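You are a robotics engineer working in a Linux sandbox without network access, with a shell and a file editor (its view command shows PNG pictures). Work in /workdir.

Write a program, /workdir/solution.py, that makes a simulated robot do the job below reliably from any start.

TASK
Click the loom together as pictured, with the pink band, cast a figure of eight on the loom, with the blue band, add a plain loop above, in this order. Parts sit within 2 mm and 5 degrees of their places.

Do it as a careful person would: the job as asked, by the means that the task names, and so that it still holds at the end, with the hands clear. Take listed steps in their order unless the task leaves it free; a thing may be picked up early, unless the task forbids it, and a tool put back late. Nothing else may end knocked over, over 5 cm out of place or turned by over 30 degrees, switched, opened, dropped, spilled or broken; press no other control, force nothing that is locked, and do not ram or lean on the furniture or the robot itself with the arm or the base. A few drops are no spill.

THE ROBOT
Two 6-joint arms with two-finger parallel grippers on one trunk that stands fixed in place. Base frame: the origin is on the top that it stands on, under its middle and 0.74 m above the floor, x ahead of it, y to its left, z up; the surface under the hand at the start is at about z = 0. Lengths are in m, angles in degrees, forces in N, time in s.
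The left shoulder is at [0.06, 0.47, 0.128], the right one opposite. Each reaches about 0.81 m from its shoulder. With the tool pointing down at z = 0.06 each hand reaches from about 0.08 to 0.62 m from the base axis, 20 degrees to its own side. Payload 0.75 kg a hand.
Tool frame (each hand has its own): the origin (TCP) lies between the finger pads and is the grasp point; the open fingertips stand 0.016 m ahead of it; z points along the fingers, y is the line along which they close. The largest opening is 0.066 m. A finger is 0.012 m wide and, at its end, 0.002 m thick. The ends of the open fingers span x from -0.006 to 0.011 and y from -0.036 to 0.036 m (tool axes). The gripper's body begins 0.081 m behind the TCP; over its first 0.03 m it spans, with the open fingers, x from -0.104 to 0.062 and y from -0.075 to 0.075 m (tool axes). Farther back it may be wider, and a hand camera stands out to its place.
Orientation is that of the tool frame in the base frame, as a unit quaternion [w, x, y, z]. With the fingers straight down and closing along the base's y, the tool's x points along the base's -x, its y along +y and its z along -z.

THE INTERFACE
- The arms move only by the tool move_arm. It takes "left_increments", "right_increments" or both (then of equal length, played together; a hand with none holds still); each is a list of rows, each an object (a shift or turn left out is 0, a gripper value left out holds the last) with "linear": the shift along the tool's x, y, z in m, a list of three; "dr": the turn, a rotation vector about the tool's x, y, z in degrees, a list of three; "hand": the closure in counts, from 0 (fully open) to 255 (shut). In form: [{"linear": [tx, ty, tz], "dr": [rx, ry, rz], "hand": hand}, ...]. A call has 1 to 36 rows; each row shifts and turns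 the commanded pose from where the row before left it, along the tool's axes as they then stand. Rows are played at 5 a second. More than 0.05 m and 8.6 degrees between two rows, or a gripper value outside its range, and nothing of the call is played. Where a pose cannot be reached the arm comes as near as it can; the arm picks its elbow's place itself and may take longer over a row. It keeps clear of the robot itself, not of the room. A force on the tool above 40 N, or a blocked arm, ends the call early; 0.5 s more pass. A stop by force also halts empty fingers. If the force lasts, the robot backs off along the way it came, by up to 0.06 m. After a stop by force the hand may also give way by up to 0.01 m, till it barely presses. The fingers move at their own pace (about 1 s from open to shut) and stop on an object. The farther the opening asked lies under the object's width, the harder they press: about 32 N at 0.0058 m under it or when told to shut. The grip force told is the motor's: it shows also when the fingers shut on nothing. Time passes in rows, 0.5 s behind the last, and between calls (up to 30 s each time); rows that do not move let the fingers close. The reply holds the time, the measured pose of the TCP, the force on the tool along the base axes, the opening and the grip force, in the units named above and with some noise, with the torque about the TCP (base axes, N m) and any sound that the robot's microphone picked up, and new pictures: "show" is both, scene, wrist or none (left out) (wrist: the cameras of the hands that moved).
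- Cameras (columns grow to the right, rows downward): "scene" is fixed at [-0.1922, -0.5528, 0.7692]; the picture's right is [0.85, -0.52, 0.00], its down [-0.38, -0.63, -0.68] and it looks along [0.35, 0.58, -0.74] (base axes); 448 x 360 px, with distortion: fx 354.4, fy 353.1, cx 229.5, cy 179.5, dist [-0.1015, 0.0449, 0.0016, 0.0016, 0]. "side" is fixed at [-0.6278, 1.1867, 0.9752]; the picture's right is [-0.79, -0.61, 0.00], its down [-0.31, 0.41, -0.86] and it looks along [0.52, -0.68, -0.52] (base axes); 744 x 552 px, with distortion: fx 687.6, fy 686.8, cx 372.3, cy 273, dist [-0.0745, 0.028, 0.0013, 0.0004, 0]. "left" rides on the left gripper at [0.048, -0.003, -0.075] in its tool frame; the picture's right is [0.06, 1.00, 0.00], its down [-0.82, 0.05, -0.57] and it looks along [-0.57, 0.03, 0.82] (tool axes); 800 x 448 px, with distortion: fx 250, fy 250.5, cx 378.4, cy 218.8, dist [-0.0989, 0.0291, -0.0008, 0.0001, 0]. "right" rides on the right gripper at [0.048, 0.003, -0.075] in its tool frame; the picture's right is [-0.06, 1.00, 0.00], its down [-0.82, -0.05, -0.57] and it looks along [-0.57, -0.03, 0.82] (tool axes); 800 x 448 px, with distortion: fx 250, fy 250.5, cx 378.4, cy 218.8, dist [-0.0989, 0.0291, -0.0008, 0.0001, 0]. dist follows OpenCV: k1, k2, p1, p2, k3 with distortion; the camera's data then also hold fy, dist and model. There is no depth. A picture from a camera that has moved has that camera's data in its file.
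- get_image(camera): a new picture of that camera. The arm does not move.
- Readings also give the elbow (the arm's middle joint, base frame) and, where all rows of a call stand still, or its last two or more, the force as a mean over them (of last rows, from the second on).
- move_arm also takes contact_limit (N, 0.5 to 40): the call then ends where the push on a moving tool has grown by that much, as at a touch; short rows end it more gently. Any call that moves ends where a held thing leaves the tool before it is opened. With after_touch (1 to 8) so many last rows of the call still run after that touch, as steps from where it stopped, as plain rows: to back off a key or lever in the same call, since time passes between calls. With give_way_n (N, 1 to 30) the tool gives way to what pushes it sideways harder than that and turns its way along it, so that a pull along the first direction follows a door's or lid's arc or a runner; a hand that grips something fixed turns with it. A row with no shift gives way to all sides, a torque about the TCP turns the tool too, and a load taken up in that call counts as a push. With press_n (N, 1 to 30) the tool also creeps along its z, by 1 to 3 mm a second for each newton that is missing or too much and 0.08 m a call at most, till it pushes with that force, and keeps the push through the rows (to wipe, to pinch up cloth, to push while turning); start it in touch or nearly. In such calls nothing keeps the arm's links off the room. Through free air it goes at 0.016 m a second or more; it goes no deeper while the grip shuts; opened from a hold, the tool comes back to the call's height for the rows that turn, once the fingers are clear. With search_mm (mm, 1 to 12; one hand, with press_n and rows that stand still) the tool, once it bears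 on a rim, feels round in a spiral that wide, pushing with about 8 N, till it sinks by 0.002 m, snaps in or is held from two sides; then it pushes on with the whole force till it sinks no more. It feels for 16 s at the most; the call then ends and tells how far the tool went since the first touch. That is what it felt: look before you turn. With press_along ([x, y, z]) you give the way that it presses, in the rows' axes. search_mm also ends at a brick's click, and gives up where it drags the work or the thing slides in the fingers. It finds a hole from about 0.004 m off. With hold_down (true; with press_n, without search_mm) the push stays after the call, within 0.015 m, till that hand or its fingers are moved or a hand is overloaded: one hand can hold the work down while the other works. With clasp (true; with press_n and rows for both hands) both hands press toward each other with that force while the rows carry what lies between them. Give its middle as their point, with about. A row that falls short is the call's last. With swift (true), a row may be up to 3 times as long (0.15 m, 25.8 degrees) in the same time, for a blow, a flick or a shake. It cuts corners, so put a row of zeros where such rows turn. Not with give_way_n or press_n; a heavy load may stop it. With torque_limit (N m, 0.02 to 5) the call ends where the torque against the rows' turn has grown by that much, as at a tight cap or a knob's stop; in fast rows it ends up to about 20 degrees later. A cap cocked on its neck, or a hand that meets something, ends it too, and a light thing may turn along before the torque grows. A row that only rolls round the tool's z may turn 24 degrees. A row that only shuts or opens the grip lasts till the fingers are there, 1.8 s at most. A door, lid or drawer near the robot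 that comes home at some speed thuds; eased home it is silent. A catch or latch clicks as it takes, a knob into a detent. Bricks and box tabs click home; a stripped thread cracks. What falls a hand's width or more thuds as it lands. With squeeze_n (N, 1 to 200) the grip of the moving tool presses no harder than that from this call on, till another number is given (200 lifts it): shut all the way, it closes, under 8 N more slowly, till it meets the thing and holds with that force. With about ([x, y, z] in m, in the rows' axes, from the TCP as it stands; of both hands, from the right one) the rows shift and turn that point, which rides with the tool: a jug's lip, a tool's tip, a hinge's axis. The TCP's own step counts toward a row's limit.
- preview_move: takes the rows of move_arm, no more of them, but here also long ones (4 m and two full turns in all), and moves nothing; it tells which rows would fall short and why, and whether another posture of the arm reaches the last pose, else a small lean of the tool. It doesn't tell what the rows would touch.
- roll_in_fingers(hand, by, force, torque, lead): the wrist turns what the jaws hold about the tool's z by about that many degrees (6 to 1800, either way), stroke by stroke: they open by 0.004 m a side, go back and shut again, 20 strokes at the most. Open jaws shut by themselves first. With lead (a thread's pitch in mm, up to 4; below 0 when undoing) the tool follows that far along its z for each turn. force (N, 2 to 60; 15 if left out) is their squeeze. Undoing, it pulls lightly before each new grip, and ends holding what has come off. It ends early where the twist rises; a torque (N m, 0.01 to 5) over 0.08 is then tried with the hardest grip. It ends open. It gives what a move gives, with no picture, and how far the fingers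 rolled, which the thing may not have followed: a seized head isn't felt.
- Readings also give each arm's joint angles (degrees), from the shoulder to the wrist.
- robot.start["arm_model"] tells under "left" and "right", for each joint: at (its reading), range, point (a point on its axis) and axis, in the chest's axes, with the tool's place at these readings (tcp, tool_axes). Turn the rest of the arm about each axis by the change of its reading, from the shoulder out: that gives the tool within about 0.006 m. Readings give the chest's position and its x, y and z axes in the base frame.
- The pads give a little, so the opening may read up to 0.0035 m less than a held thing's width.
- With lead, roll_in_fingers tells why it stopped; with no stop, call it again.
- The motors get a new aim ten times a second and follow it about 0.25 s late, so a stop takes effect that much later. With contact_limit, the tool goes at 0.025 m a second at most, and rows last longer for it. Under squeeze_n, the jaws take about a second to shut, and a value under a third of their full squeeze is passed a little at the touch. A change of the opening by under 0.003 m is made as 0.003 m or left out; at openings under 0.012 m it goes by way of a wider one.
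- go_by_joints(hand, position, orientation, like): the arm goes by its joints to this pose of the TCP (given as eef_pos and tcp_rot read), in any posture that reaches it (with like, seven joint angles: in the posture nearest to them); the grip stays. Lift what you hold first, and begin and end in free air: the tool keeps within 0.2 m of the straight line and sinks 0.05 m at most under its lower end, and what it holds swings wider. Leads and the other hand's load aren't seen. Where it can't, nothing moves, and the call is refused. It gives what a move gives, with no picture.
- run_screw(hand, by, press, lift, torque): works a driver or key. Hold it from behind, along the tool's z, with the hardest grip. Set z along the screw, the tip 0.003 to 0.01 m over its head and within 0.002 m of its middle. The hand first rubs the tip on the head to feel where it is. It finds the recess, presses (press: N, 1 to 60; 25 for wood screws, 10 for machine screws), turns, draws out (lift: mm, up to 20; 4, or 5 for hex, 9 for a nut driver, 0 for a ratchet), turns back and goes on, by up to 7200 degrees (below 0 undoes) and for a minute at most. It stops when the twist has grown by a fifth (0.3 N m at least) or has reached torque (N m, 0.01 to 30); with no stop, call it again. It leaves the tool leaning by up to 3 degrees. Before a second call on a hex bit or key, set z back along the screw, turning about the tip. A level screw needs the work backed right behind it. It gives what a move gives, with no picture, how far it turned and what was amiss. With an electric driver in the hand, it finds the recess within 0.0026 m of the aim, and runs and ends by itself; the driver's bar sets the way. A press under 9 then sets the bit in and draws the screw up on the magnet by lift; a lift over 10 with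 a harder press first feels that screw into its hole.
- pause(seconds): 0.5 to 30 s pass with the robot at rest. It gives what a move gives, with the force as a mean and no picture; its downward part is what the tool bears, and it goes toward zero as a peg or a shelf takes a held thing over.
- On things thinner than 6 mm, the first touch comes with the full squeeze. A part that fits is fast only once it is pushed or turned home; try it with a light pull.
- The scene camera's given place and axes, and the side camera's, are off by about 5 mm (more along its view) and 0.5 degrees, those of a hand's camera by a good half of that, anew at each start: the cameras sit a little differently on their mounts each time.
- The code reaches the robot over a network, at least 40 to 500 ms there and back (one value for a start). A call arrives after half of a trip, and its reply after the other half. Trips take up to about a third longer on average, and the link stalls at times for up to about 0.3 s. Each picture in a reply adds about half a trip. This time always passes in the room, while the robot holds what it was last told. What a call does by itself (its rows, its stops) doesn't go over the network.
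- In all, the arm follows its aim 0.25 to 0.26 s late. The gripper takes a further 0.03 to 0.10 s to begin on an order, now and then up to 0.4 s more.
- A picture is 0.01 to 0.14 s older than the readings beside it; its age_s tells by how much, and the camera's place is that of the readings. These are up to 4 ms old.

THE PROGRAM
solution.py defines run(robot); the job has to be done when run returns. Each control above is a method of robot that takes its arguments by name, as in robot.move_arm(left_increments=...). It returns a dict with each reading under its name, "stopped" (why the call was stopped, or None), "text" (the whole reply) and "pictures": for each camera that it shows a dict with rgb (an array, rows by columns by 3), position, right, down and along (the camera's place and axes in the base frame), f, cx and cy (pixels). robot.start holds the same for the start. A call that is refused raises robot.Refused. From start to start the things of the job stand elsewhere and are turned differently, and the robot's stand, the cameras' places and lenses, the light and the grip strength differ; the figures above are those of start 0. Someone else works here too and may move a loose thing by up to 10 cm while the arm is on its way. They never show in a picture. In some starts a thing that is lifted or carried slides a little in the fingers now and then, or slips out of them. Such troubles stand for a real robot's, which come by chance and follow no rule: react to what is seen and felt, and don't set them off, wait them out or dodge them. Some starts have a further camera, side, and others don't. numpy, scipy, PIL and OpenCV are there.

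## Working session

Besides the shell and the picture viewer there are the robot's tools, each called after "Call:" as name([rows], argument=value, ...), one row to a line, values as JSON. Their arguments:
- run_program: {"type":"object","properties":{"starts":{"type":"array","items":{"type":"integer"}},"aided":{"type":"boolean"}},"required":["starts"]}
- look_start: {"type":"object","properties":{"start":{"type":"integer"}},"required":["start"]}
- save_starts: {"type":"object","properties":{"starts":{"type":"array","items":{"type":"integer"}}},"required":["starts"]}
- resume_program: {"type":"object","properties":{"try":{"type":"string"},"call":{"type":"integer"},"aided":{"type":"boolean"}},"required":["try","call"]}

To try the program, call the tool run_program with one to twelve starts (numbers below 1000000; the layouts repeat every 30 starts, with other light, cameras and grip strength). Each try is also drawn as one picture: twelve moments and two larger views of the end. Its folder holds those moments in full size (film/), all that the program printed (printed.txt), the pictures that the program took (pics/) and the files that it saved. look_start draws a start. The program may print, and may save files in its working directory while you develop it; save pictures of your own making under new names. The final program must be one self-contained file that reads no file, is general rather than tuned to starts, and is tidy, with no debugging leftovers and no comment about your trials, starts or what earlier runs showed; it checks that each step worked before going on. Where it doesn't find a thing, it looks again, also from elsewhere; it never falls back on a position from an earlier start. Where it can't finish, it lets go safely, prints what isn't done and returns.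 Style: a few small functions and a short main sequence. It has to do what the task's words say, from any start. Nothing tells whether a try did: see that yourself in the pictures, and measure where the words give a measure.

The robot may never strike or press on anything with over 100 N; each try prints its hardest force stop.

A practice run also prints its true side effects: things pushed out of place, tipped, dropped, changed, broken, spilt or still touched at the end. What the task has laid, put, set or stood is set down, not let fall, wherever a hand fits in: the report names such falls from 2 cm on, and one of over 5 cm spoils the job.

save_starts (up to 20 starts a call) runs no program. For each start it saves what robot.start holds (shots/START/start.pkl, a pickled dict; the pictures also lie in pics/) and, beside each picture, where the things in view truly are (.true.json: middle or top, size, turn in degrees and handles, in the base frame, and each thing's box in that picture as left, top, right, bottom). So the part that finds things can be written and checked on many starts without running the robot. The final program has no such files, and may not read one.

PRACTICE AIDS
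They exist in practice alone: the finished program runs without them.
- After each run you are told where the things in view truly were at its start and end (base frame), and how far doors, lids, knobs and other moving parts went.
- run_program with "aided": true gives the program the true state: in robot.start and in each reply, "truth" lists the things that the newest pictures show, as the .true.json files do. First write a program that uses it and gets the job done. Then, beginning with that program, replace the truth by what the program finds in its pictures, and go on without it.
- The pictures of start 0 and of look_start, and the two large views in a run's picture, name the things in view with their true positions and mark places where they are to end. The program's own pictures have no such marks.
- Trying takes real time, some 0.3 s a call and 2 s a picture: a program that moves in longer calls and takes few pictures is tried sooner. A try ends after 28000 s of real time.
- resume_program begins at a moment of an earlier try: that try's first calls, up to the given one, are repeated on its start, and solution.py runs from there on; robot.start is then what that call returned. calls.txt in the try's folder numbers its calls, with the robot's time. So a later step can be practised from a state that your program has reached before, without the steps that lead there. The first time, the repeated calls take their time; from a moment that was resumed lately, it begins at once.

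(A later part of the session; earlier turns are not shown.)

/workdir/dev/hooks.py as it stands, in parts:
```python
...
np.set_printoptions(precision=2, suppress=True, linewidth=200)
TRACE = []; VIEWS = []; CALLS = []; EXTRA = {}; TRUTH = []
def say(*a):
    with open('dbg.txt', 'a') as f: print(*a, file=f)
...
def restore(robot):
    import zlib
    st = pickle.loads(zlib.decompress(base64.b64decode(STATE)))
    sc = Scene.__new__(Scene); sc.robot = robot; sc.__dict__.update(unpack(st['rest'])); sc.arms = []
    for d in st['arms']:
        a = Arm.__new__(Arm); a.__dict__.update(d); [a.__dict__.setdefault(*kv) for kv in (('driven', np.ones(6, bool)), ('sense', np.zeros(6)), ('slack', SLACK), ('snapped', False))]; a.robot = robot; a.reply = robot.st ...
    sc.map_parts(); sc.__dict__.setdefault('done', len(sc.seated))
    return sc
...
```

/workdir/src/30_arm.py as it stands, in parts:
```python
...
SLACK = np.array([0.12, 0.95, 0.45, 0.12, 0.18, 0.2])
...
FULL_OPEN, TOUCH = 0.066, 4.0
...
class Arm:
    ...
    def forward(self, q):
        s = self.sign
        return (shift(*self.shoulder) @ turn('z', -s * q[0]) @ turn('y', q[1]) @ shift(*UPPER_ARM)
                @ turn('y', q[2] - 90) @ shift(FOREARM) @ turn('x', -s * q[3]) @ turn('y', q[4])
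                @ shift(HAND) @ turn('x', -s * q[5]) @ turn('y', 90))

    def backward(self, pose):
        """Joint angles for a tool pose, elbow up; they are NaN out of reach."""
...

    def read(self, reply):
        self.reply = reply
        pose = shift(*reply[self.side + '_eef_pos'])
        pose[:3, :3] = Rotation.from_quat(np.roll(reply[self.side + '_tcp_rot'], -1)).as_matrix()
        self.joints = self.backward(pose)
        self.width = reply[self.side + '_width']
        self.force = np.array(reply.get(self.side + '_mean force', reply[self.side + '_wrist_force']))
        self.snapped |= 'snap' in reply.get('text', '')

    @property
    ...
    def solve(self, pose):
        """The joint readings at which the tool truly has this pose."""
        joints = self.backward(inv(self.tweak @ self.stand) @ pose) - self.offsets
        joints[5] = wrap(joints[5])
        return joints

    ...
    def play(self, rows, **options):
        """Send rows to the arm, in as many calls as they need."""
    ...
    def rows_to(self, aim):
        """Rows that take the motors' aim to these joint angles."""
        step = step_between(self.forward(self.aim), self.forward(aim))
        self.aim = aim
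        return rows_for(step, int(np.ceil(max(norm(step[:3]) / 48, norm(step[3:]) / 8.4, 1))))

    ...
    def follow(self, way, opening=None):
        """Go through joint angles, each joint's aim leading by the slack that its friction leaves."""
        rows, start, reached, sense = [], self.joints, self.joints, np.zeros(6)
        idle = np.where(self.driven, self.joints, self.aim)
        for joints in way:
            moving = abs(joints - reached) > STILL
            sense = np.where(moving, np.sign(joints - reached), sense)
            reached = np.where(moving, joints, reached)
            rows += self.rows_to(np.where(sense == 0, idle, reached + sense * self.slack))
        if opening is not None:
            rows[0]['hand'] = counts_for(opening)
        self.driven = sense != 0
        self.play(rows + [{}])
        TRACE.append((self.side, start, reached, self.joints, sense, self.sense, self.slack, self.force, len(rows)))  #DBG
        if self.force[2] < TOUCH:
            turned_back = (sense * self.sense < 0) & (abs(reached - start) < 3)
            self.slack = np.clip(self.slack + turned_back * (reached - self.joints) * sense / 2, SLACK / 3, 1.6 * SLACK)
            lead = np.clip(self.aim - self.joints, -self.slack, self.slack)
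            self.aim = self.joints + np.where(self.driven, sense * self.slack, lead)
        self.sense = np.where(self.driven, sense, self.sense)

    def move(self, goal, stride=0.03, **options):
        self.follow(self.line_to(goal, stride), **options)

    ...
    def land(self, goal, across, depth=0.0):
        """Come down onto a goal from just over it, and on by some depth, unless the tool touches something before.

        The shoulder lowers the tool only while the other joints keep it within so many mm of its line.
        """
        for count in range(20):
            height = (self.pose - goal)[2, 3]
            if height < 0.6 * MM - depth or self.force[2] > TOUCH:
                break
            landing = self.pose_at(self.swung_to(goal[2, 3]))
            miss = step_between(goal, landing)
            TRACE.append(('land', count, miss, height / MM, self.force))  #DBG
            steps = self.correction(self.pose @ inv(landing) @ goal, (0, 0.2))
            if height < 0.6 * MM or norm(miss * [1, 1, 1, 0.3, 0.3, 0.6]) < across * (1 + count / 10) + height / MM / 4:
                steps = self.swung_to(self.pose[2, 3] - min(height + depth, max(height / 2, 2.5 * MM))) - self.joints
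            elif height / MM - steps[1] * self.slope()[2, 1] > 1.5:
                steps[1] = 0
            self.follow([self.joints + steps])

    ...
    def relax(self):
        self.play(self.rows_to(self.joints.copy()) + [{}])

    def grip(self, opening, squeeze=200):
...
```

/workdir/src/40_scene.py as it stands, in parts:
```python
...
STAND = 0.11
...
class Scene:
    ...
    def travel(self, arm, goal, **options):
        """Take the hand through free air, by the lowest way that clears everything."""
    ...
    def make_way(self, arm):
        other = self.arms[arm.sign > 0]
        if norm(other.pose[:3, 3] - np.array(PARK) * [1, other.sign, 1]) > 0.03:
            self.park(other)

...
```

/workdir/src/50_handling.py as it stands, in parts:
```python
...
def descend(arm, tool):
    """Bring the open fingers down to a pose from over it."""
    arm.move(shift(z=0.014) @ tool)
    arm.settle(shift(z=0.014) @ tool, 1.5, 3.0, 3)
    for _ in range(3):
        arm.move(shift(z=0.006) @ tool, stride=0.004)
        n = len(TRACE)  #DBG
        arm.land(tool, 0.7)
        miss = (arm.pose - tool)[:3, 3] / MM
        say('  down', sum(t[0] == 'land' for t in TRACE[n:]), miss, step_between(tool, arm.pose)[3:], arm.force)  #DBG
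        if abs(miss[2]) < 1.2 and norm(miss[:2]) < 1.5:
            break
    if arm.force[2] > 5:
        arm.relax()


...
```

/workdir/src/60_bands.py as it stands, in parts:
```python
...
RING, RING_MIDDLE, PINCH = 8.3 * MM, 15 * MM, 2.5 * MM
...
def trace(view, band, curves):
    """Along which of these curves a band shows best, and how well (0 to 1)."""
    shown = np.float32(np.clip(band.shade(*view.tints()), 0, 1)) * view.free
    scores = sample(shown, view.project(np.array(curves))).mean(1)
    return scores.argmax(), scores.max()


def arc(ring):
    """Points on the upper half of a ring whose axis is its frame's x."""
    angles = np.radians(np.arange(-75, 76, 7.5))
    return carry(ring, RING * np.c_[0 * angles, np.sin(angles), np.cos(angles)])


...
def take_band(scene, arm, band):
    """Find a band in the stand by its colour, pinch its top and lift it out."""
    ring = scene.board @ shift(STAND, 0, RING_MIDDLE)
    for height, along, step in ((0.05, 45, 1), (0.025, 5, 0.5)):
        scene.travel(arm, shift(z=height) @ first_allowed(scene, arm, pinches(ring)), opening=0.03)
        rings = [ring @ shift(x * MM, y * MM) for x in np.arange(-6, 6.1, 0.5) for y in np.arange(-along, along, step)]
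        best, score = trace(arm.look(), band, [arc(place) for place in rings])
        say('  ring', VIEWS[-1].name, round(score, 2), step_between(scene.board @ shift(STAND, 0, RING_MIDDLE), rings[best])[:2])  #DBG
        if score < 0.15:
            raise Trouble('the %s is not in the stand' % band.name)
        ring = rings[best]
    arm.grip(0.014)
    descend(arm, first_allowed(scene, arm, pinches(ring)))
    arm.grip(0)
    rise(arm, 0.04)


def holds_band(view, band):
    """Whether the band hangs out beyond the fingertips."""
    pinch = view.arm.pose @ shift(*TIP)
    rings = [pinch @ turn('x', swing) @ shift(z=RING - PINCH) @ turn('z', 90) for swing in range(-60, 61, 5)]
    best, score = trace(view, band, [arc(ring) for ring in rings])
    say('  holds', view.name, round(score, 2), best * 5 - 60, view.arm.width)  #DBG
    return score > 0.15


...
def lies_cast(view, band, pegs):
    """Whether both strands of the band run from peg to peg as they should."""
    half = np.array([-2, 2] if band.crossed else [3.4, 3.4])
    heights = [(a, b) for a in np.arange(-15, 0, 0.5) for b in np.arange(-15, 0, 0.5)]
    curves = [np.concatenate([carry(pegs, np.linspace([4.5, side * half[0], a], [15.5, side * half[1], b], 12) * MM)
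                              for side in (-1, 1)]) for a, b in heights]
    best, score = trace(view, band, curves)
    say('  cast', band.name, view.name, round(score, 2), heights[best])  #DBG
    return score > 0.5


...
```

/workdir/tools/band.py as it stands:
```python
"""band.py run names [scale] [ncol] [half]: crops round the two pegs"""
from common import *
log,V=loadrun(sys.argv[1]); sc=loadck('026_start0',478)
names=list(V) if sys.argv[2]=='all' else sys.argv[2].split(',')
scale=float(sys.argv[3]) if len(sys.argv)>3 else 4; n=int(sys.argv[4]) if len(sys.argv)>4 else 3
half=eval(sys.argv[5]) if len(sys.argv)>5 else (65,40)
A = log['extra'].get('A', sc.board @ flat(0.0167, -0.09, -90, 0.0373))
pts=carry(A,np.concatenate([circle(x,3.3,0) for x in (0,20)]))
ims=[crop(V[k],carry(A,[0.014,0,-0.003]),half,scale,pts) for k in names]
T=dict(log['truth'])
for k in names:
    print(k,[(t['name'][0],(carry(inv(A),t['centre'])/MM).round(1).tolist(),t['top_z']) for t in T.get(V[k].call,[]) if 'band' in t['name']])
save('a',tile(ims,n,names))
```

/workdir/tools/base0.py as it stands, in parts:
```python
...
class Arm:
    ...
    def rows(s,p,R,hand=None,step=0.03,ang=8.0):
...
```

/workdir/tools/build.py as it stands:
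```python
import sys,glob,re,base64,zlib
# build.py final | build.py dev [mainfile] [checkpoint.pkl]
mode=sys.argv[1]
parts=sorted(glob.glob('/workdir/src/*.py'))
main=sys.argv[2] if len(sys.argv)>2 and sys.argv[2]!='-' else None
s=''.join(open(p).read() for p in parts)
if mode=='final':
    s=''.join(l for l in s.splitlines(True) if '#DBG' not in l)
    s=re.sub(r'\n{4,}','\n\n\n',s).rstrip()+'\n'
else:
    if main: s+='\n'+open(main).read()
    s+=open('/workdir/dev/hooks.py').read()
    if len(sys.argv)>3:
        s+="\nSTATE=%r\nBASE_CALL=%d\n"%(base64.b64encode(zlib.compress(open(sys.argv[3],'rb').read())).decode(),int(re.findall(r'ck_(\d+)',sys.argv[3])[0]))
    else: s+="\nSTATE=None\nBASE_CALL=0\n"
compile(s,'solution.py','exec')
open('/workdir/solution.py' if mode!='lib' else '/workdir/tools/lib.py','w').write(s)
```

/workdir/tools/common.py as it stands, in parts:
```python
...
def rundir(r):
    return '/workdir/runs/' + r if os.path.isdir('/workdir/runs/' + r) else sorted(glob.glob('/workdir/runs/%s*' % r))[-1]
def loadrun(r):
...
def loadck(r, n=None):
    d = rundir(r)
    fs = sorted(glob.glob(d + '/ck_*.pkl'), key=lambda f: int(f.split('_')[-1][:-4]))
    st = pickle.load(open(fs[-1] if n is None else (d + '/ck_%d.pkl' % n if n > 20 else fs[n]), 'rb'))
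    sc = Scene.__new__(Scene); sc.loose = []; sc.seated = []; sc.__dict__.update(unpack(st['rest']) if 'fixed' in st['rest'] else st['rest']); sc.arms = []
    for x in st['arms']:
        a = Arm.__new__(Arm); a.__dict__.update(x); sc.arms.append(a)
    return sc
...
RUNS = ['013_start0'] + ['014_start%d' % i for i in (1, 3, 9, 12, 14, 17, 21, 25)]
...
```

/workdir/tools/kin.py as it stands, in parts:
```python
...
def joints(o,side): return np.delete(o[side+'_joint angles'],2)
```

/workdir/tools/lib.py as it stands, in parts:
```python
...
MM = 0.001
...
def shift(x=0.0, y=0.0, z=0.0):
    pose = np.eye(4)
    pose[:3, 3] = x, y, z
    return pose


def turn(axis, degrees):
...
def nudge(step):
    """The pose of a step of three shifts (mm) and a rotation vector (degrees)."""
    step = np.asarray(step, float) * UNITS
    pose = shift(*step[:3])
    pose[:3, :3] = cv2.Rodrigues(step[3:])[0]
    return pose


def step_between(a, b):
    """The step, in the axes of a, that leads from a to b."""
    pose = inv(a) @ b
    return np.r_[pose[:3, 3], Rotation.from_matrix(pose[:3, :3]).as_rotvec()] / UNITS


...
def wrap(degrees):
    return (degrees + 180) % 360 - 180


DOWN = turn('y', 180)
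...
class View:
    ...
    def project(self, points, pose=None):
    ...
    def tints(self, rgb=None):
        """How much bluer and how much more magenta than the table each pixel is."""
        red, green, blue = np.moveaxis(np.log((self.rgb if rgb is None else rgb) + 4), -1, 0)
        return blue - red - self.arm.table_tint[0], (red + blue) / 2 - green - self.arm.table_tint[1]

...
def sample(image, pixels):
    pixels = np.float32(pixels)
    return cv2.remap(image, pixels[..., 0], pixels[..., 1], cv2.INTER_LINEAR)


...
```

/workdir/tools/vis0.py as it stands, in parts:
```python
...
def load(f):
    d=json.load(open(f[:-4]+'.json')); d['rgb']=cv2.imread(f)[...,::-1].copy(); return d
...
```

View /workdir/v/a.png

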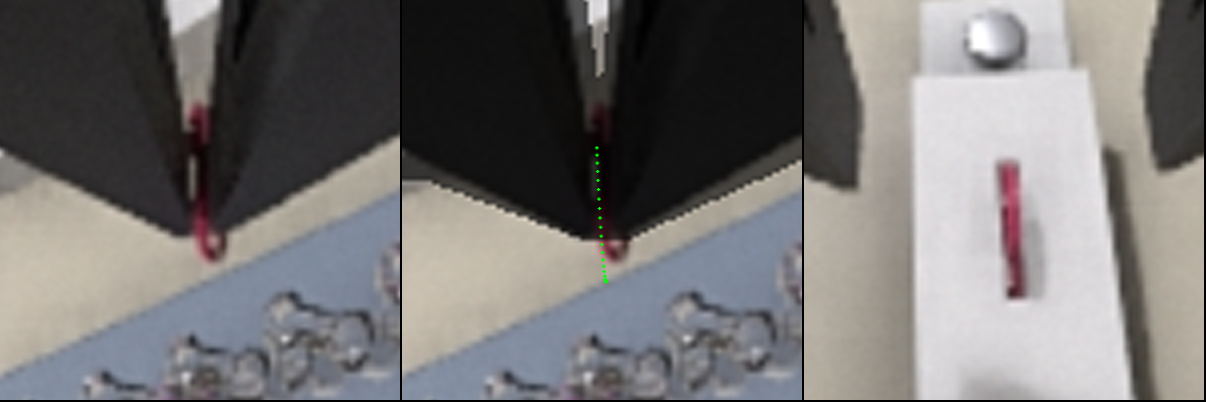

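```bash
cd /workdir/tools && cat > t43.py <<'E'
from common import *
log,V=loadrun(sys.argv[1]); sc=loadck(sys.argv[1],0); a=sc.arms[1]
cmd=a.forward(a.aim)
for k,kw,o in log['calls']:
    if k!='move_arm' or 'right_increments' not in kw: continue
    for r in kw['right_increments']:
        cmd=cmd@nudge(np.r_[np.array(r.get('linear',[0,0,0]))/MM,r.get('dr',[0,0,0])])
    a.read(o); c=a.backward(cmd)
    print(len(kw['right_increments']),'%.1f'%o['t'],'cmd',c,'q-c',a.joints-c,a.force)
E
python3 t43.py 031_start0
```

```text
22 727.4 cmd [ 63.46  32.81  70.82  -2.95  76.62 -27.04] q-c [-0.03  0.1  -0.09 -0.22  0.28  0.23] [1.5 1.5 1.8]
1 728.2 cmd [ 63.46  32.81  70.82  -2.95  76.62 -27.04] q-c [-0.02  0.07  0.01 -0.22  0.21  0.25] [0.91 1.29 1.72]
5 730.0 cmd [ 64.58  37.5   64.36  -2.39  75.97 -25.5 ] q-c [ 0.    0.01  0.92 -0.35  0.25  0.06] [-1.2 -4.2 -0.8]
1 730.7 cmd [ 64.58  37.5   64.36  -2.39  75.97 -25.5 ] q-c [-0.01 -0.06  0.99 -0.28  0.09  0.04] [-2.78 -6.12 -0.64]
3 732.1 cmd [ 64.58  37.5   64.36  -2.39  75.97 -25.5 ] q-c [ 0.03 -0.    0.89 -0.14 -0.16  0.05] [-1.47 -2.96  0.01]
2 733.1 cmd [ 64.49  38.37  65.93  -2.62  74.44 -25.85] q-c [ 0.12 -0.14  0.09  0.09  0.22  0.15] [0.8 2.  1.4]
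6 734.9 cmd [ 64.5   38.99  66.58  -2.86  73.27 -25.79] q-c [ 0.13 -0.24  0.4  -0.17 -0.04  0.13] [0.1 0.9 1.8]
2 735.9 cmd [ 64.5   39.29  66.15  -2.67  73.45 -25.79] q-c [ 0.11 -0.33  0.93 -0.4  -0.28  0.12] [ 0.2 -1.2  0.3]
2 736.8 cmd [ 64.49  38.34  66.17  -2.25  72.75 -25.78] q-c [ 0.1   0.6   0.97 -0.08  0.02  0.07] [-0.1 -1.8  0.1]
2 737.8 cmd [ 64.49  39.54  66.15  -2.29  72.95 -25.78] q-c [ 0.14 -0.08  0.87 -0.19 -0.3   0.17] [-1.1 -3.7  0. ]
5 739.4 cmd [ 64.36  37.02  65.47  -2.7   73.8  -25.79] q-c [ 0.22  2.32  1.08  0.01 -0.11  0.14] [ 0.4 -0.8 -2.8]
2 740.3 cmd [ 64.47  39.67  65.77  -2.6   73.77 -25.78] q-c [ 0.14 -0.33  0.92 -0.25 -0.65  0.07] [1.9 1.8 1.2]
2 741.3 cmd [ 64.47  39.84  65.77  -2.6   73.77 -25.78] q-c [ 0.12 -0.01  0.8  -0.27 -0.04  0.22] [-1.4 -4.6  0.6]
6 743.1 cmd [ 64.46  36.21  66.32  -2.54  73.5  -25.79] q-c [ 0.13  2.15  0.55 -0.27 -0.2   0.19] [ 2.9  5.7 -0.6]
2 744.0 cmd [ 64.47  38.88  66.03  -2.65  73.59 -25.79] q-c [ 0.15 -0.21  0.69 -0.2  -0.19  0.22] [-1.2 -0.4  0.2]
2 745.0 cmd [ 64.47  39.29  66.03  -2.65  73.59 -25.79] q-c [ 0.1  -0.1   0.74 -0.12 -0.18 -0.  ] [-1.7 -2.4  0.2]
2 746.0 cmd [ 64.47  39.56  66.02  -2.65  73.59 -25.79] q-c [ 0.16 -0.29  0.82 -0.23 -0.31  0.1 ] [ 0.9 -0.2  1.4]
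2 747.0 cmd [ 64.47  39.71  66.02  -2.65  73.59 -25.79] q-c [ 0.16 -0.16  0.77 -0.27 -0.27  0.11] [-0.2 -0.5  0.7]
3 748.4 cmd [ 64.47  39.71  66.02  -2.65  73.59 -25.79] q-c [ 0.09 -0.07  0.77 -0.07 -0.2  -0.01] [-1.18 -2.71  0.52]
7 750.3 cmd [ 64.3   35.28  61.78  -2.65  79.79 -25.78] q-c [ 0.2   2.13  1.36 -0.19 -0.34  0.07] [-0.3 -0.2 -3.2]
21 755.1 cmd [ 55.08  -5.06 140.15  76.05  24.7  -13.68] q-c [ 0.14 -0.62  0.1  -0.37  0.01  0.54] [0.5 0.3 2.9]
1 755.9 cmd [ 55.08  -5.06 140.15  76.05  24.7  -13.68] q-c [ 0.13 -0.61  0.17 -0.21 -0.01  0.35] [0.38 0.3  1.22]
17 760.9 cmd [  0.71 -29.78 114.05  -2.76  92.76   0.62] q-c [-0.26  0.56  1.26  0.23 -0.33 -0.55] [-0.6  0.7 -3. ]
```

```bash
cd /workdir/tools && cat > t44.py <<'E'
from common import *
log,V=loadrun(sys.argv[1]); sc=loadck(sys.argv[1],0); a=sc.arms[1]
np.set_printoptions(precision=4)
for k,kw,o in log['calls']:
    if k!='move_arm' or 'right_increments' not in kw: continue
    a.read(o)
    print(len(kw['right_increments']),o['right_eef_pos'],o['right_tcp_rot'],o['right_joint angles'],a.joints.round(2).tolist())
E
python3 t44.py 031_start0 | head -20
```

```text
22 [0.2945, -0.0252, 0.0771] [-0.004, 0.713, -0.701, 0.027] [63.4, 32.9, 0.0, 70.8, -3.2, 76.8, -26.8] [63.43, 32.91, 70.73, -3.17, 76.9, -26.81]
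1 [0.2943, -0.0253, 0.0768] [-0.004, 0.713, -0.701, 0.027] [63.4, 32.9, 0.0, 70.9, -3.2, 76.8, -26.8] [63.44, 32.88, 70.83, -3.17, 76.83, -26.79]
5 [0.2941, 0.0011, 0.0636] [-0.016, 0.711, -0.703, 0.019] [64.6, 37.5, 0.0, 65.3, -2.7, 76.2, -25.4] [64.59, 37.5, 65.28, -2.74, 76.22, -25.43]
1 [0.2941, 0.0014, 0.0638] [-0.017, 0.711, -0.703, 0.018] [64.6, 37.5, 0.0, 65.3, -2.7, 76.2, -25.4] [64.57, 37.44, 65.36, -2.67, 76.06, -25.46]
3 [0.2939, 0.0029, 0.0638] [-0.019, 0.711, -0.703, 0.016] [64.6, 37.5, 0.0, 65.2, -2.6, 75.9, -25.4] [64.61, 37.5, 65.26, -2.53, 75.81, -25.45]
2 [0.2936, 0.0025, 0.0531] [-0.016, 0.713, -0.701, 0.017] [64.6, 38.3, 0.0, 66.0, -2.6, 74.7, -25.7] [64.62, 38.24, 66.02, -2.53, 74.66, -25.71]
6 [0.2949, 0.0015, 0.0436] [-0.017, 0.714, -0.7, 0.021] [64.6, 38.8, 0.0, 67.0, -3.1, 73.2, -25.7] [64.62, 38.76, 66.98, -3.04, 73.23, -25.66]
2 [0.2949, 0.0008, 0.0412] [-0.015, 0.714, -0.7, 0.022] [64.6, 39.0, 0.0, 67.0, -3.1, 73.2, -25.7] [64.6, 38.96, 67.09, -3.08, 73.17, -25.66]
2 [0.2932, 0.0029, 0.0411] [-0.016, 0.713, -0.701, 0.015] [64.6, 39.0, 0.0, 67.0, -2.4, 72.9, -25.7] [64.59, 38.93, 67.13, -2.33, 72.78, -25.71]
2 [0.2934, 0.003, 0.0368] [-0.014, 0.713, -0.701, 0.017] [64.6, 39.5, 0.0, 67.0, -2.4, 72.6, -25.7] [64.63, 39.47, 67.02, -2.48, 72.65, -25.62]
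5 [0.294, 0.0015, 0.0404] [-0.011, 0.713, -0.701, 0.02] [64.6, 39.5, 0.0, 66.3, -2.7, 73.9, -25.7] [64.58, 39.33, 66.55, -2.69, 73.69, -25.64]
2 [0.2948, 0.0026, 0.0397] [-0.015, 0.714, -0.7, 0.02] [64.6, 39.5, 0.0, 66.5, -2.9, 73.3, -25.7] [64.61, 39.34, 66.69, -2.85, 73.12, -25.71]
2 [0.294, 0.0004, 0.0358] [-0.007, 0.713, -0.701, 0.023] [64.6, 39.9, 0.0, 66.5, -2.9, 73.8, -25.7] [64.6, 39.83, 66.57, -2.87, 73.73, -25.57]
6 [0.2948, 0.0025, 0.0478] [-0.02, 0.713, -0.701, 0.018] [64.6, 38.5, 0.0, 66.7, -2.8, 73.4, -25.7] [64.6, 38.36, 66.87, -2.82, 73.3, -25.6]
2 [0.2947, 0.0025, 0.0457] [-0.018, 0.713, -0.701, 0.019] [64.6, 38.7, 0.0, 66.7, -2.8, 73.4, -25.7] [64.62, 38.67, 66.72, -2.85, 73.4, -25.57]
2 [0.2944, 0.0015, 0.0407] [-0.013, 0.714, -0.7, 0.02] [64.6, 39.2, 0.0, 66.7, -2.8, 73.4, -25.7] [64.57, 39.19, 66.76, -2.77, 73.41, -25.79]
2 [0.2942, 0.0015, 0.0395] [-0.013, 0.714, -0.7, 0.021] [64.6, 39.4, 0.0, 66.7, -2.8, 73.4, -25.7] [64.63, 39.27, 66.85, -2.88, 73.28, -25.69]
2 [0.2942, 0.0012, 0.0373] [-0.011, 0.714, -0.7, 0.022] [64.6, 39.6, 0.0, 66.8, -2.8, 73.4, -25.7] [64.63, 39.55, 66.79, -2.92, 73.32, -25.67]
3 [0.294, 0.0008, 0.0364] [-0.009, 0.714, -0.7, 0.021] [64.6, 39.7, 0.0, 66.7, -2.8, 73.5, -25.7] [64.56, 39.64, 66.79, -2.72, 73.4, -25.8]
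7 [0.2946, -0.0008, 0.0754] [-0.008, 0.711, -0.702, 0.023] [64.5, 37.4, 0.0, 63.1, -2.8, 79.5, -25.8] [64.5, 37.41, 63.14, -2.84, 79.46, -25.71]
```

```bash
cd /workdir/tools && cat > t45.py <<'E'
from common import *
np.set_printoptions(precision=3)
for r in ['026_start0']+RUNS[1:5]:
    log=pickle.load(open(rundir(r)+'/log.pkl','rb')); sc=loadck(r,0)
    for a in sc.arms:
        D=[];P=[]
        for k,kw,o in log['calls']:
            if k!='move_arm' or a.side+'_increments' not in kw: continue
            a.snapped=False; a.read(o); q=np.delete(o[a.side+'_joint angles'],2)
            D.append(wrap(q-a.joints)); P.append((a.forward(q)[:3,3]-o[a.side+'_eef_pos'])/MM)
        if D: print(r,a.side,len(D),np.mean(D,0),np.std(D,0),np.mean(P,0),np.std(P,0))
E
python3 t45.py
```

```text
026_start0 left 196 [ 0.01   0.041 -0.02   0.003  0.012 -0.047] [0.04  0.065 0.11  0.073 0.098 0.076] [-0.127  0.    -0.245] [0.291 0.211 0.291]
014_start1 left 76 [ 0.005  0.026  0.019  0.013 -0.04  -0.048] [0.038 0.048 0.063 0.07  0.07  0.082] [-0.054 -0.062 -0.273] [0.249 0.236 0.251]
014_start1 right 97 [ 0.002  0.028  0.029  0.002 -0.05  -0.032] [0.056 0.057 0.046 0.085 0.065 0.107] [ 0.031  0.003 -0.253] [0.245 0.198 0.215]
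014_start3 left 67 [ 0.     0.019  0.039  0.001 -0.053 -0.051] [0.046 0.053 0.074 0.071 0.064 0.077] [-0.015 -0.029 -0.331] [0.227 0.221 0.273]
014_start3 right 92 [ 0.003  0.026  0.025  0.012 -0.048 -0.042] [0.041 0.05  0.057 0.079 0.079 0.092] [-0.008  0.045 -0.259] [0.225 0.206 0.215]
014_start9 left 92 [-0.005  0.028  0.031  0.005 -0.053 -0.061] [0.047 0.053 0.063 0.073 0.079 0.089] [ 0.021  0.    -0.293] [0.22  0.209 0.249]
014_start9 right 72 [ 0.004  0.03   0.02   0.013 -0.035 -0.049] [0.05  0.057 0.086 0.073 0.092 0.086] [-0.077  0.045 -0.29 ] [0.221 0.25  0.236]
014_start12 left 76 [-0.009  0.013  0.039  0.005 -0.052 -0.058] [0.04  0.044 0.06  0.073 0.063 0.076] [ 0.045  0.032 -0.263] [0.253 0.205 0.246]
014_start12 right 83 [-0.013  0.029  0.023  0.019 -0.047 -0.056] [0.053 0.054 0.065 0.07  0.079 0.097] [ 0.007  0.037 -0.27 ] [0.194 0.214 0.269]
```

```bash
cd /workdir && python3 - <<'E'
p='src/30_arm.py'; s=open(p).read()
a=s.index("    def read(self, reply):"); b=s.index("        self.width = reply")
s=s[:a]+'''    def read(self, reply):
        """Take in a reply; the joint readings are rounded, so the tool's position refines them."""
        self.reply = reply
        joints = np.delete(reply[self.side + '_joint angles'], 2)
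        places = np.array([self.forward(joints + step)[:3, 3] for step in np.eye(7, 6, -1) * 0.1]) / MM
        slope = (places[1:] - places[0]) / 0.1
        miss = np.array(reply[self.side + '_eef_pos']) / MM - places[0]
        self.joints = joints + slope @ np.linalg.solve(slope.T @ slope + 4 * np.eye(3), miss)
'''+s[b:]
s=s.replace("""            self.slack = np.clip(self.slack + turned_back * (reached - self.joints) * sense / 2, SLACK / 3, 1.6 * SLACK)
            lead = np.clip(self.aim - self.joints, -self.slack, self.slack)
            self.aim = self.joints + np.where(self.driven, sense * self.slack, lead)
""","""            lag = (reached - self.joints) * sense
            self.slack = np.clip(self.slack + VAR[0] * turned_back * np.clip(lag, -0.4, 0.4), SLACK / 2, 1.5 * SLACK)
            lead = np.clip(self.aim - self.joints, -self.slack, self.slack)
            lead = np.where(self.driven, sense * self.slack, lead)
            gain = np.where((lag > 0.6 * abs(reached - start)) | (len(rows) > 3), 1, np.where(lag > 0, VAR[1], VAR[2]))
            self.aim = self.aim + gain * (self.joints + lead - self.aim)
""")
open(p,'w').write(s)
p='dev/hooks.py'; s=open(p).read()
s=s.replace("TRACE = [];","VAR = [0.25, 0.5, 0.5]; TRACE = [];")
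open(p,'w').write(s)
E
cat > dev/m12.py <<'E'
OWN_RESTORE = True
def run(robot):
    sc = restore(robot)
    rng = np.random.default_rng(1)
    res = {}
    for arm in sc.arms:
        sc.make_way(arm)
        for place in ((0.2, 0.09), (0.3, 0.0), (0.2, 0.25)):
            base = shift(place[0], place[1] * arm.sign, 0.075) @ turn('z', rng.uniform(-90, 90)) @ DOWN
            sc.travel(arm, shift(z=0.03) @ base)
            for rep in range(4):
                for var in ([0, 1, 0], [0.5, 1, 1], [0.25, 0.5, 0.5], [0, 0.5, 0.5], [0, 0.3, 0.3]):
                    VAR[:] = var; arm.slack = arm.__dict__.setdefault('kept', {}).get(tuple(var), SLACK)
                    tool = shift(*rng.uniform(-0.004, 0.004, 2), 0) @ base
                    arm.move(shift(z=0.016) @ tool); arm.move(shift(z=0.006) @ tool, stride=0.004)
                    n = len(TRACE); arm.land(tool, 0.4)
                    arm.play([{}] * 2)
                    res.setdefault(tuple(var), []).append(np.r_[sum(t[0] == 'land' for t in TRACE[n:]), (arm.pose - tool)[:3, 3] / MM])
                    arm.kept[tuple(var)] = arm.slack
        print(arm.side, arm.kept)
    for k, v in res.items():
        v = np.array(v); lat = norm(v[:, 1:3], axis=1)
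        print(k, 'steps %.1f max %d' % (v[:, 0].mean(), v[:, 0].max()), 'lat med %.2f p90 %.2f' % (np.median(lat), np.percentile(lat, 90)), 'z %.2f sd %.2f min %.2f max %.2f' % (v[:, 3].mean(), v[:, 3].std(), v[:, 3].min(), v[:, 3].max()))
E
python3 tools/build.py dev dev/m12.py runs/026_start0/ck_478.pkl
```

```text
(no output)
```

Call:
resume_program(try="026_start0", call=478)

```text
start 0: the program ran to its end; ended at 1551 s after 742 calls; force stops 0; side effects: none; picture: runs/032_start0/film.png
truly, at the start (base frame, m): cross piece middle [0.259, -0.112, 0.005], turned -147.0 degrees; cross piece middle [0.063, -0.325, 0.005], turned 63.0 degrees; cross piece middle [0.353, -0.039, 0.005], turned -43.0 degrees; cross piece middle [0.254, -0.192, 0.005], turned 102.0 degrees; peg bar middle [0.09, 0.2, 0.004], turned 172.0 degrees; peg bar middle [0.325, 0.124, 0.004], turned -117.0 degrees; peg bar middle [0.196, 0.273, 0.004], turned -77.0 degrees; peg bar middle [0.254, 0.211, 0.004], turned 84.0 degrees; loom board middle [0.185, -0.03, 0.009], turned -90.0 degrees; cast-on chart middle [0.449, -0.25, 0.089], turned -90.0 degrees; leaflet middle [0.505, 0.191, 0.133], turned -93.0 degrees
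truly, at the end (base frame, m): cross piece middle [0.185, 0.06, 0.019], turned 90.0 degrees; cross piece middle [0.185, -0.12, 0.019], turned -90.0 degrees; cross piece middle [0.185, -0.06, 0.019], turned -90.0 degrees; cross piece middle [0.185, 0.0, 0.019], turned -90.0 degrees; peg bar middle [0.202, 0.03, 0.026], turned -90.0 degrees; peg bar middle [0.168, 0.03, 0.026], turned -90.0 degrees; peg bar middle [0.202, -0.09, 0.026], turned -90.0 degrees; peg bar middle [0.168, -0.09, 0.026], turned -90.0 degrees; pink band middle [0.295, -0.004, 0.015]; loom board middle [0.185, -0.03, 0.009], turned -90.0 degrees; blue band middle [0.295, -0.056, 0.015]; cast-on chart middle [0.449, -0.25, 0.089], turned -90.0 degrees; leaflet middle [0.505, 0.191, 0.133], turned -93.0 degrees; notebook middle [0.485, -0.59, 0.007], turned -82.0 degrees
left {(0, 1, 0): array([0.12, 0.95, 0.45, 0.12, 0.18, 0.2 ]), (0.5, 1, 1): array([0.06, 0.69, 0.41, 0.09, 0.27, 0.1 ]), (0.25, 0.5, 0.5): array([0.16, 0.72, 0.43, 0.15, 0.2 , 0.18]), (0, 0.5, 0.5): array([0.12, 0.95, 0.45, 0.12, 0.18, 0.2 ]), (0, 0.3, 0.3): array([0.12, 0.95, 0.45, 0.12, 0.18, 0.2 ])}
right {(0, 1, 0): array([0.12, 0.95, 0.45, 0.12, 0.18, 0.2 ]), (0.5, 1, 1): array([0.18, 0.77, 0.51, 0.18, 0.23, 0.3 ]), (0.25, 0.5, 0.5): array([0.17, 0.69, 0.55, 0.07, 0.15, 0.2 ]), (0, 0.5, 0.5): array([0.12, 0.95, 0.45, 0.12, 0.18, 0.2 ]), (0, 0.3, 0.3): array([0.12, 0.95, 0.45, 0.12, 0.18, 0.2 ])}
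(0, 1, 0) steps 3.0 max 9 lat med 0.60 p90 0.97 z -0.53 sd 1.03 min -4.03 max 0.43
(0.5, 1, 1) steps 3.0 max 5 lat med 0.51 p90 0.97 z -0.78 sd 1.03 min -3.29 max 0.81
(0.25, 0.5, 0.5) steps 3.1 max 5 lat med 0.52 p90 1.25 z -0.88 sd 1.24 min -3.89 max 0.28
(0, 0.5, 0.5) steps 3.2 max 7 lat med 0.53 p90 1.08 z -0.42 sd 0.76 min -2.39 max 0.55
(0, 0.3, 0.3) steps 3.3 max 7 lat med 0.55 p90 1.21 z -0.97 sd 1.03 min -3.21 max 0.38
cpu 5 calls 742 t 1551
```

```bash
cd /workdir/tools && cat > t46.py <<'E'
from common import *
log=pickle.load(open(rundir(sys.argv[1])+'/log.pkl','rb'))
T=log['trace']; rows=[]
for i,t in enumerate(T):
    if t[0] in ('left','right'):
        side,start,reached,j,sense,ps,slack,f,n=t
        prev=[u for u in T[max(0,i-3):i] if u[0]==side]
        idle=(prev[-1][4]==0) if prev else np.zeros(6,bool)
        rows.append((n,reached-start,(reached-j)*np.where(sense==0,1,sense),sense,ps,slack,idle,T[i-1][0]=='land'))
for j in (0,1,2,3,4):
    print('J',j+1)
    for name,sel in (('land same',lambda r:r[7] and r[3][j]*r[4][j]>0 and not r[6][j]),('land same after idle',lambda r:r[7] and r[3][j]*r[4][j]>0 and r[6][j]),('land rev',lambda r:r[7] and r[3][j]*r[4][j]<0),('idle 1st',lambda r:r[3][j]==0 and not r[6][j]),('idle on',lambda r:r[3][j]==0 and r[6][j]),('move same',lambda r:not r[7] and r[0]<7 and r[3][j]*r[4][j]>0),('move rev',lambda r:not r[7] and r[0]<7 and r[3][j]*r[4][j]<0)):
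        L=np.array([r[2][j]*(r[4][j] if r[3][j]==0 else 1) for r in rows if sel(r)])
        if len(L): print('   %-22s n %3d lag mean %.2f sd %.2f min %.2f max %.2f'%(name,len(L),L.mean(),L.std(),L.min(),L.max()))
E
python3 t46.py 032_start0
```

```text
J 1
   land same              n  15 lag mean -0.01 sd 0.08 min -0.16 max 0.14
   land same after idle   n  13 lag mean 0.03 sd 0.06 min -0.03 max 0.19
   land rev               n  33 lag mean -0.02 sd 0.12 min -0.38 max 0.13
   idle 1st               n 144 lag mean -0.01 sd 0.04 min -0.13 max 0.16
   idle on                n 198 lag mean -0.00 sd 0.03 min -0.16 max 0.10
   move same              n 114 lag mean -0.04 sd 0.12 min -0.37 max 0.23
   move rev               n  98 lag mean 0.04 sd 0.10 min -0.29 max 0.40
J 2
   land same              n 224 lag mean 0.01 sd 0.18 min -0.44 max 0.44
   land same after idle   n  30 lag mean 0.03 sd 0.14 min -0.37 max 0.30
   land rev               n  78 lag mean 0.03 sd 0.27 min -0.65 max 0.57
   idle 1st               n  41 lag mean -0.02 sd 0.03 min -0.10 max 0.04
   idle on                n   6 lag mean -0.01 sd 0.02 min -0.04 max 0.03
   move same              n  35 lag mean -0.02 sd 0.23 min -0.68 max 0.46
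   move rev               n 201 lag mean -0.02 sd 0.28 min -0.81 max 0.76
J 3
   land same              n  34 lag mean 0.00 sd 0.16 min -0.31 max 0.42
   land same after idle   n  26 lag mean 0.08 sd 0.22 min -0.28 max 0.69
   land rev               n   1 lag mean -0.20 sd 0.00 min -0.20 max -0.20
   idle 1st               n 139 lag mean -0.07 sd 0.10 min -0.53 max 0.06
   idle on                n 175 lag mean -0.01 sd 0.07 min -0.39 max 0.22
   move same              n  24 lag mean 0.00 sd 0.24 min -0.37 max 0.61
   move rev               n 216 lag mean 0.03 sd 0.24 min -1.02 max 0.95
J 4
   land same              n  12 lag mean -0.05 sd 0.11 min -0.23 max 0.15
   land same after idle   n  12 lag mean -0.07 sd 0.17 min -0.35 max 0.15
   land rev               n  33 lag mean -0.07 sd 0.14 min -0.35 max 0.18
   idle 1st               n 141 lag mean -0.02 sd 0.07 min -0.30 max 0.20
   idle on                n 250 lag mean 0.00 sd 0.05 min -0.20 max 0.31
   move same              n  71 lag mean -0.05 sd 0.16 min -0.52 max 0.21
   move rev               n  96 lag mean -0.02 sd 0.14 min -0.46 max 0.44
J 5
   land same              n  43 lag mean 0.05 sd 0.22 min -0.55 max 0.53
   land same after idle   n  27 lag mean 0.11 sd 0.24 min -0.53 max 0.76
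   land rev               n   6 lag mean 0.02 sd 0.16 min -0.25 max 0.21
   idle 1st               n 145 lag mean -0.11 sd 0.17 min -0.98 max 0.15
   idle on                n 154 lag mean -0.03 sd 0.14 min -0.53 max 0.32
   move same              n  16 lag mean 0.01 sd 0.28 min -0.55 max 0.38
   move rev               n 224 lag mean 0.05 sd 0.23 min -0.60 max 0.65
```

```bash
cd /workdir && python3 - <<'E'
p='src/30_arm.py'; s=open(p).read()
a=s.index("        if self.force[2] < TOUCH:"); b=s.index("        self.sense = np.where(self.driven")
s=s[:a]+'''        if self.force[2] < TOUCH:
            self.learn_slack(sense, abs(reached - start), (reached - self.joints) * sense)
'''+s[b:]
s=s.replace("    def move(self, goal,",'''    def learn_slack(self, sense, travel, lag):
        """After a free move, learn from each joint's lag how wide its slack is and where its aim lies in it."""
        turned_back = (sense * self.sense < 0) & (travel < 3)
        self.slack = np.clip(self.slack + turned_back * np.clip(lag - 0.15 * SLACK, -0.4, 0.4) / 4, SLACK / 2, 1.5 * SLACK)
        lead = np.where(sense == 0, np.clip(self.aim - self.joints, -self.slack, self.slack), sense * self.slack)
        trust = np.where((lag > 0.6 * travel) | (travel.max() > 3), 1, 0.5)
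        self.aim = self.aim + trust * (self.joints + lead - self.aim)

    def move(self, goal,''')
s=s.replace("min(height + depth, max(height / 2, 2.5 * MM))","min(0.7 * (height + depth), max(height / 2, 2.5 * MM))")
s=s.replace('''        self.play(self.rows_to(self.joints.copy()) + [{}])
''','''        """Aim at where the arm is, so that it neither presses nor creeps."""
        self.play(self.rows_to(self.joints.copy()))
''')
open(p,'w').write(s)
p='src/50_handling.py'; s=open(p).read()
s=s.replace("""        if abs(miss[2]) < 1.2 and norm(miss[:2]) < 1.5:
            break
    if arm.force[2] > 5:
        arm.relax()
""","""        if miss[2] > -1.5 and norm(miss[:2]) < 1.5:
            break
    arm.relax()
""")
open(p,'w').write(s)
p='src/60_bands.py'; s=open(p).read()
s=s.replace("""    shown = np.float32(np.clip(band.shade(*view.tints()), 0, 1)) * view.free
    scores = sample(shown, view.project(np.array(curves))).mean(1)
    return scores.argmax(), scores.max()
""","""    shown = np.float32(np.clip(band.shade(*view.tints()), 0, 1))
    scores = sample(shown, view.project(np.array(curves))).mean(1)
    return np.flatnonzero(scores >= 0.92 * scores.max()), scores.max()
""").replace('"""Along which of these curves a band shows best, and how well (0 to 1)."""','"""The indices of those curves along which a band shows best, and how well it does (0 to 1)."""')
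s=s.replace("angles = np.radians(np.arange(-75, 76, 7.5))","angles = np.arcsin(np.linspace(-1, 1, 21))")
s=s.replace("""        say('  ring', VIEWS[-1].name, round(score, 2), step_between(scene.board @ shift(STAND, 0, RING_MIDDLE), rings[best])[:2])  #DBG
""","")
s=s.replace("""        ring = rings[best]
""","""        ring = np.mean([rings[index] for index in best], 0)
        say('  ring', VIEWS[-1].name, round(score, 2), step_between(scene.board @ shift(STAND, 0, RING_MIDDLE), ring)[:2])  #DBG
""")
s=s.replace("best * 5 - 60","best.mean() * 5 - 60").replace("heights[best])","np.array(heights)[best].mean(0))")
open(p,'w').write(s)
E
python3 tools/build.py dev - runs/026_start0/ck_478.pkl
```

```text
(no output)
```

Call:
resume_program(try="026_start0", call=478)

```text
start 0: the program ran to its end; ended at 860 s after 79 calls; force stops 0; side effects: none; picture: runs/033_start0/film.png
truly, at the start (base frame, m): cross piece middle [0.259, -0.112, 0.005], turned -147.0 degrees; cross piece middle [0.063, -0.325, 0.005], turned 63.0 degrees; cross piece middle [0.353, -0.039, 0.005], turned -43.0 degrees; cross piece middle [0.254, -0.192, 0.005], turned 102.0 degrees; peg bar middle [0.09, 0.2, 0.004], turned 172.0 degrees; peg bar middle [0.325, 0.124, 0.004], turned -117.0 degrees; peg bar middle [0.196, 0.273, 0.004], turned -77.0 degrees; peg bar middle [0.254, 0.211, 0.004], turned 84.0 degrees; loom board middle [0.185, -0.03, 0.009], turned -90.0 degrees; cast-on chart middle [0.449, -0.25, 0.089], turned -90.0 degrees; leaflet middle [0.505, 0.191, 0.133], turned -93.0 degrees
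truly, at the end (base frame, m): cross piece middle [0.185, 0.06, 0.019], turned 90.0 degrees; cross piece middle [0.185, -0.12, 0.019], turned -90.0 degrees; cross piece middle [0.185, -0.06, 0.019], turned -90.0 degrees; cross piece middle [0.185, 0.0, 0.019], turned -90.0 degrees; peg bar middle [0.202, 0.03, 0.026], turned -90.0 degrees; peg bar middle [0.168, 0.03, 0.026], turned -90.0 degrees; peg bar middle [0.202, -0.09, 0.026], turned -90.0 degrees; peg bar middle [0.168, -0.09, 0.026], turned -90.0 degrees; pink band middle [0.203, -0.129, 0.028]; loom board middle [0.185, -0.03, 0.009], turned -90.0 degrees; blue band middle [0.203, -0.13, 0.03]; cast-on chart middle [0.449, -0.25, 0.089], turned -90.0 degrees; notebook middle [0.485, -0.59, 0.007], turned -82.0 degrees; leaflet middle [0.505, 0.191, 0.133], turned -93.0 degrees
Stopped, as the blue band does not lie as it should. Not done: the blue loop.
cpu 1 calls 79 t 860
```

```bash
cd /workdir && cat runs/033_start0/dbg.txt
```

```text
found []
  ck before the pink figure of eight 478
pink band right 0 -180 [ 16.7 -90. ]
  ring r1 0.87 [ 0.17 22.5 ]
  ring r2 0.94 [ 0.3  23.45]
  down 4 [ 0.49  0.22 -1.36] [0.07 0.02 0.1 ] [ 0.1 -2.1  0.7]
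  tweak 308 [-0.19 -0.82  0.46]
  holds r3 0.68 5.0 0.0019
  ck band in hand 496
    steer [ 0.14 -0.91 -0.49 -0.09  0.47  0.07] [-0.7  0.2  0.3]
    steer [ 0.74 -0.57  0.14  0.19  0.08 -0.15] [ 1.5  0.9 -1.1]
    steer [-0.75  0.9  -0.05 -0.33 -0.16 -0.15] [-1.2 -0.2  1.2]
    steer [ 0.18  0.   -1.18  0.11 -0.12  0.02] [ 2.2  2.6 -2.3]
    steer [-0.09  0.14  0.82  0.06  0.02 -0.33] [-0.3 -0.1  0.1]
    steer [-0.45 -0.34 -0.06  0.1  -0.38  0.13] [ 0.9  2.1 -1. ]
    steer [-0.79  0.01 -0.01  0.16  0.04  0.23] [ 0.4  3.  -0.1]
  hooked r4 0.94
    steer [-0.08  0.79  0.39 -0.2  -0.07  0.03] [-3.3 -2.1  1.6]
    steer [ 0.23 -0.13  0.07  0.04 -0.16 -0.1 ] [0.4 0.2 2.5]
    steer [ 0.35  0.48  0.78 -0.28  0.02 -0.06] [ 1.7  2.2 -2. ]
    steer [ 0.59 -0.2   1.1  -0.18  0.16 -0.11] [ 1.8  3.7 -1.7]
    steer [-0.73  0.78 -1.14  0.04 -0.37  0.41] [-1.1 -0.3 -2.5]
  tweak 224 [ 0.14  1.04 -0.54]
  cast pink band r5 0.7 [-3.34 -4.37]
  ck before the blue loop 521
blue band right 0 -180 [ 16.7 -90. ]
  ring r6 0.73 [  0.5 -27.5]
  ring r7 0.86 [ -0.12 -28.13]
  down 3 [-0.73 -1.72 -1.01] [-0.51  1.03 -0.03] [-2.  -2.9  0.8]
  down 0 [-0.61 -0.66  0.23] [-0.37  0.59 -0.  ] [2.9 5.2 0. ]
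  tweak 300 [-0.29 -1.38  0.22]
  holds r8 0.33 5.0 0.0019
  ck band in hand 537
    steer [-0.78  0.14  0.22 -0.03  0.11 -0.09] [-0.3  0.5  1.4]
    steer [ 0.1  -0.72 -0.2   0.29 -0.32  0.4 ] [-0.4 -0.6 -1.1]
    steer [ 0.75 -0.07 -0.28 -0.04  0.03 -0.2 ] [ 0.6  2.4 -0.5]
    steer [ 0.24  1.    0.07 -0.21 -0.05 -0.17] [ 2.9  3.9 -0.8]
  hooked r9 0.95
    steer [-0.86  0.55 -0.05 -0.15 -0.13  0.44] [-0.1  0.1  3.2]
    steer [-0.08  0.53 -0.28  0.02 -0.33 -0.05] [ 0.7 -1.9  3. ]
    steer [ 0.69 -0.38  0.38  0.2   0.05 -0.09] [ 1.6  3.5 -2. ]
    steer [ 0.19 -0.36  0.37  0.14 -0.01 -0.55] [ 1.9  3.8 -1.3]
    steer [-0.49  0.11 -0.61  0.01 -0.16  0.55] [-1.  -0.3 -2.3]
  tweak 228 [ 0.21  1.31 -0.17]
  cast pink band r10 0.61 [-5.26 -7.61]
  cast blue band r10 0.47 [-8.09 -7.31]
```

```bash
cd /workdir/tools && python3 ../tools/build.py lib && python3 band.py 033_start0 r3,r4,r5,r8,r9,r10 4 3 "(60,40)"
```

```text
r3 []
r4 []
r5 []
r8 []
r9 []
r10 []
```

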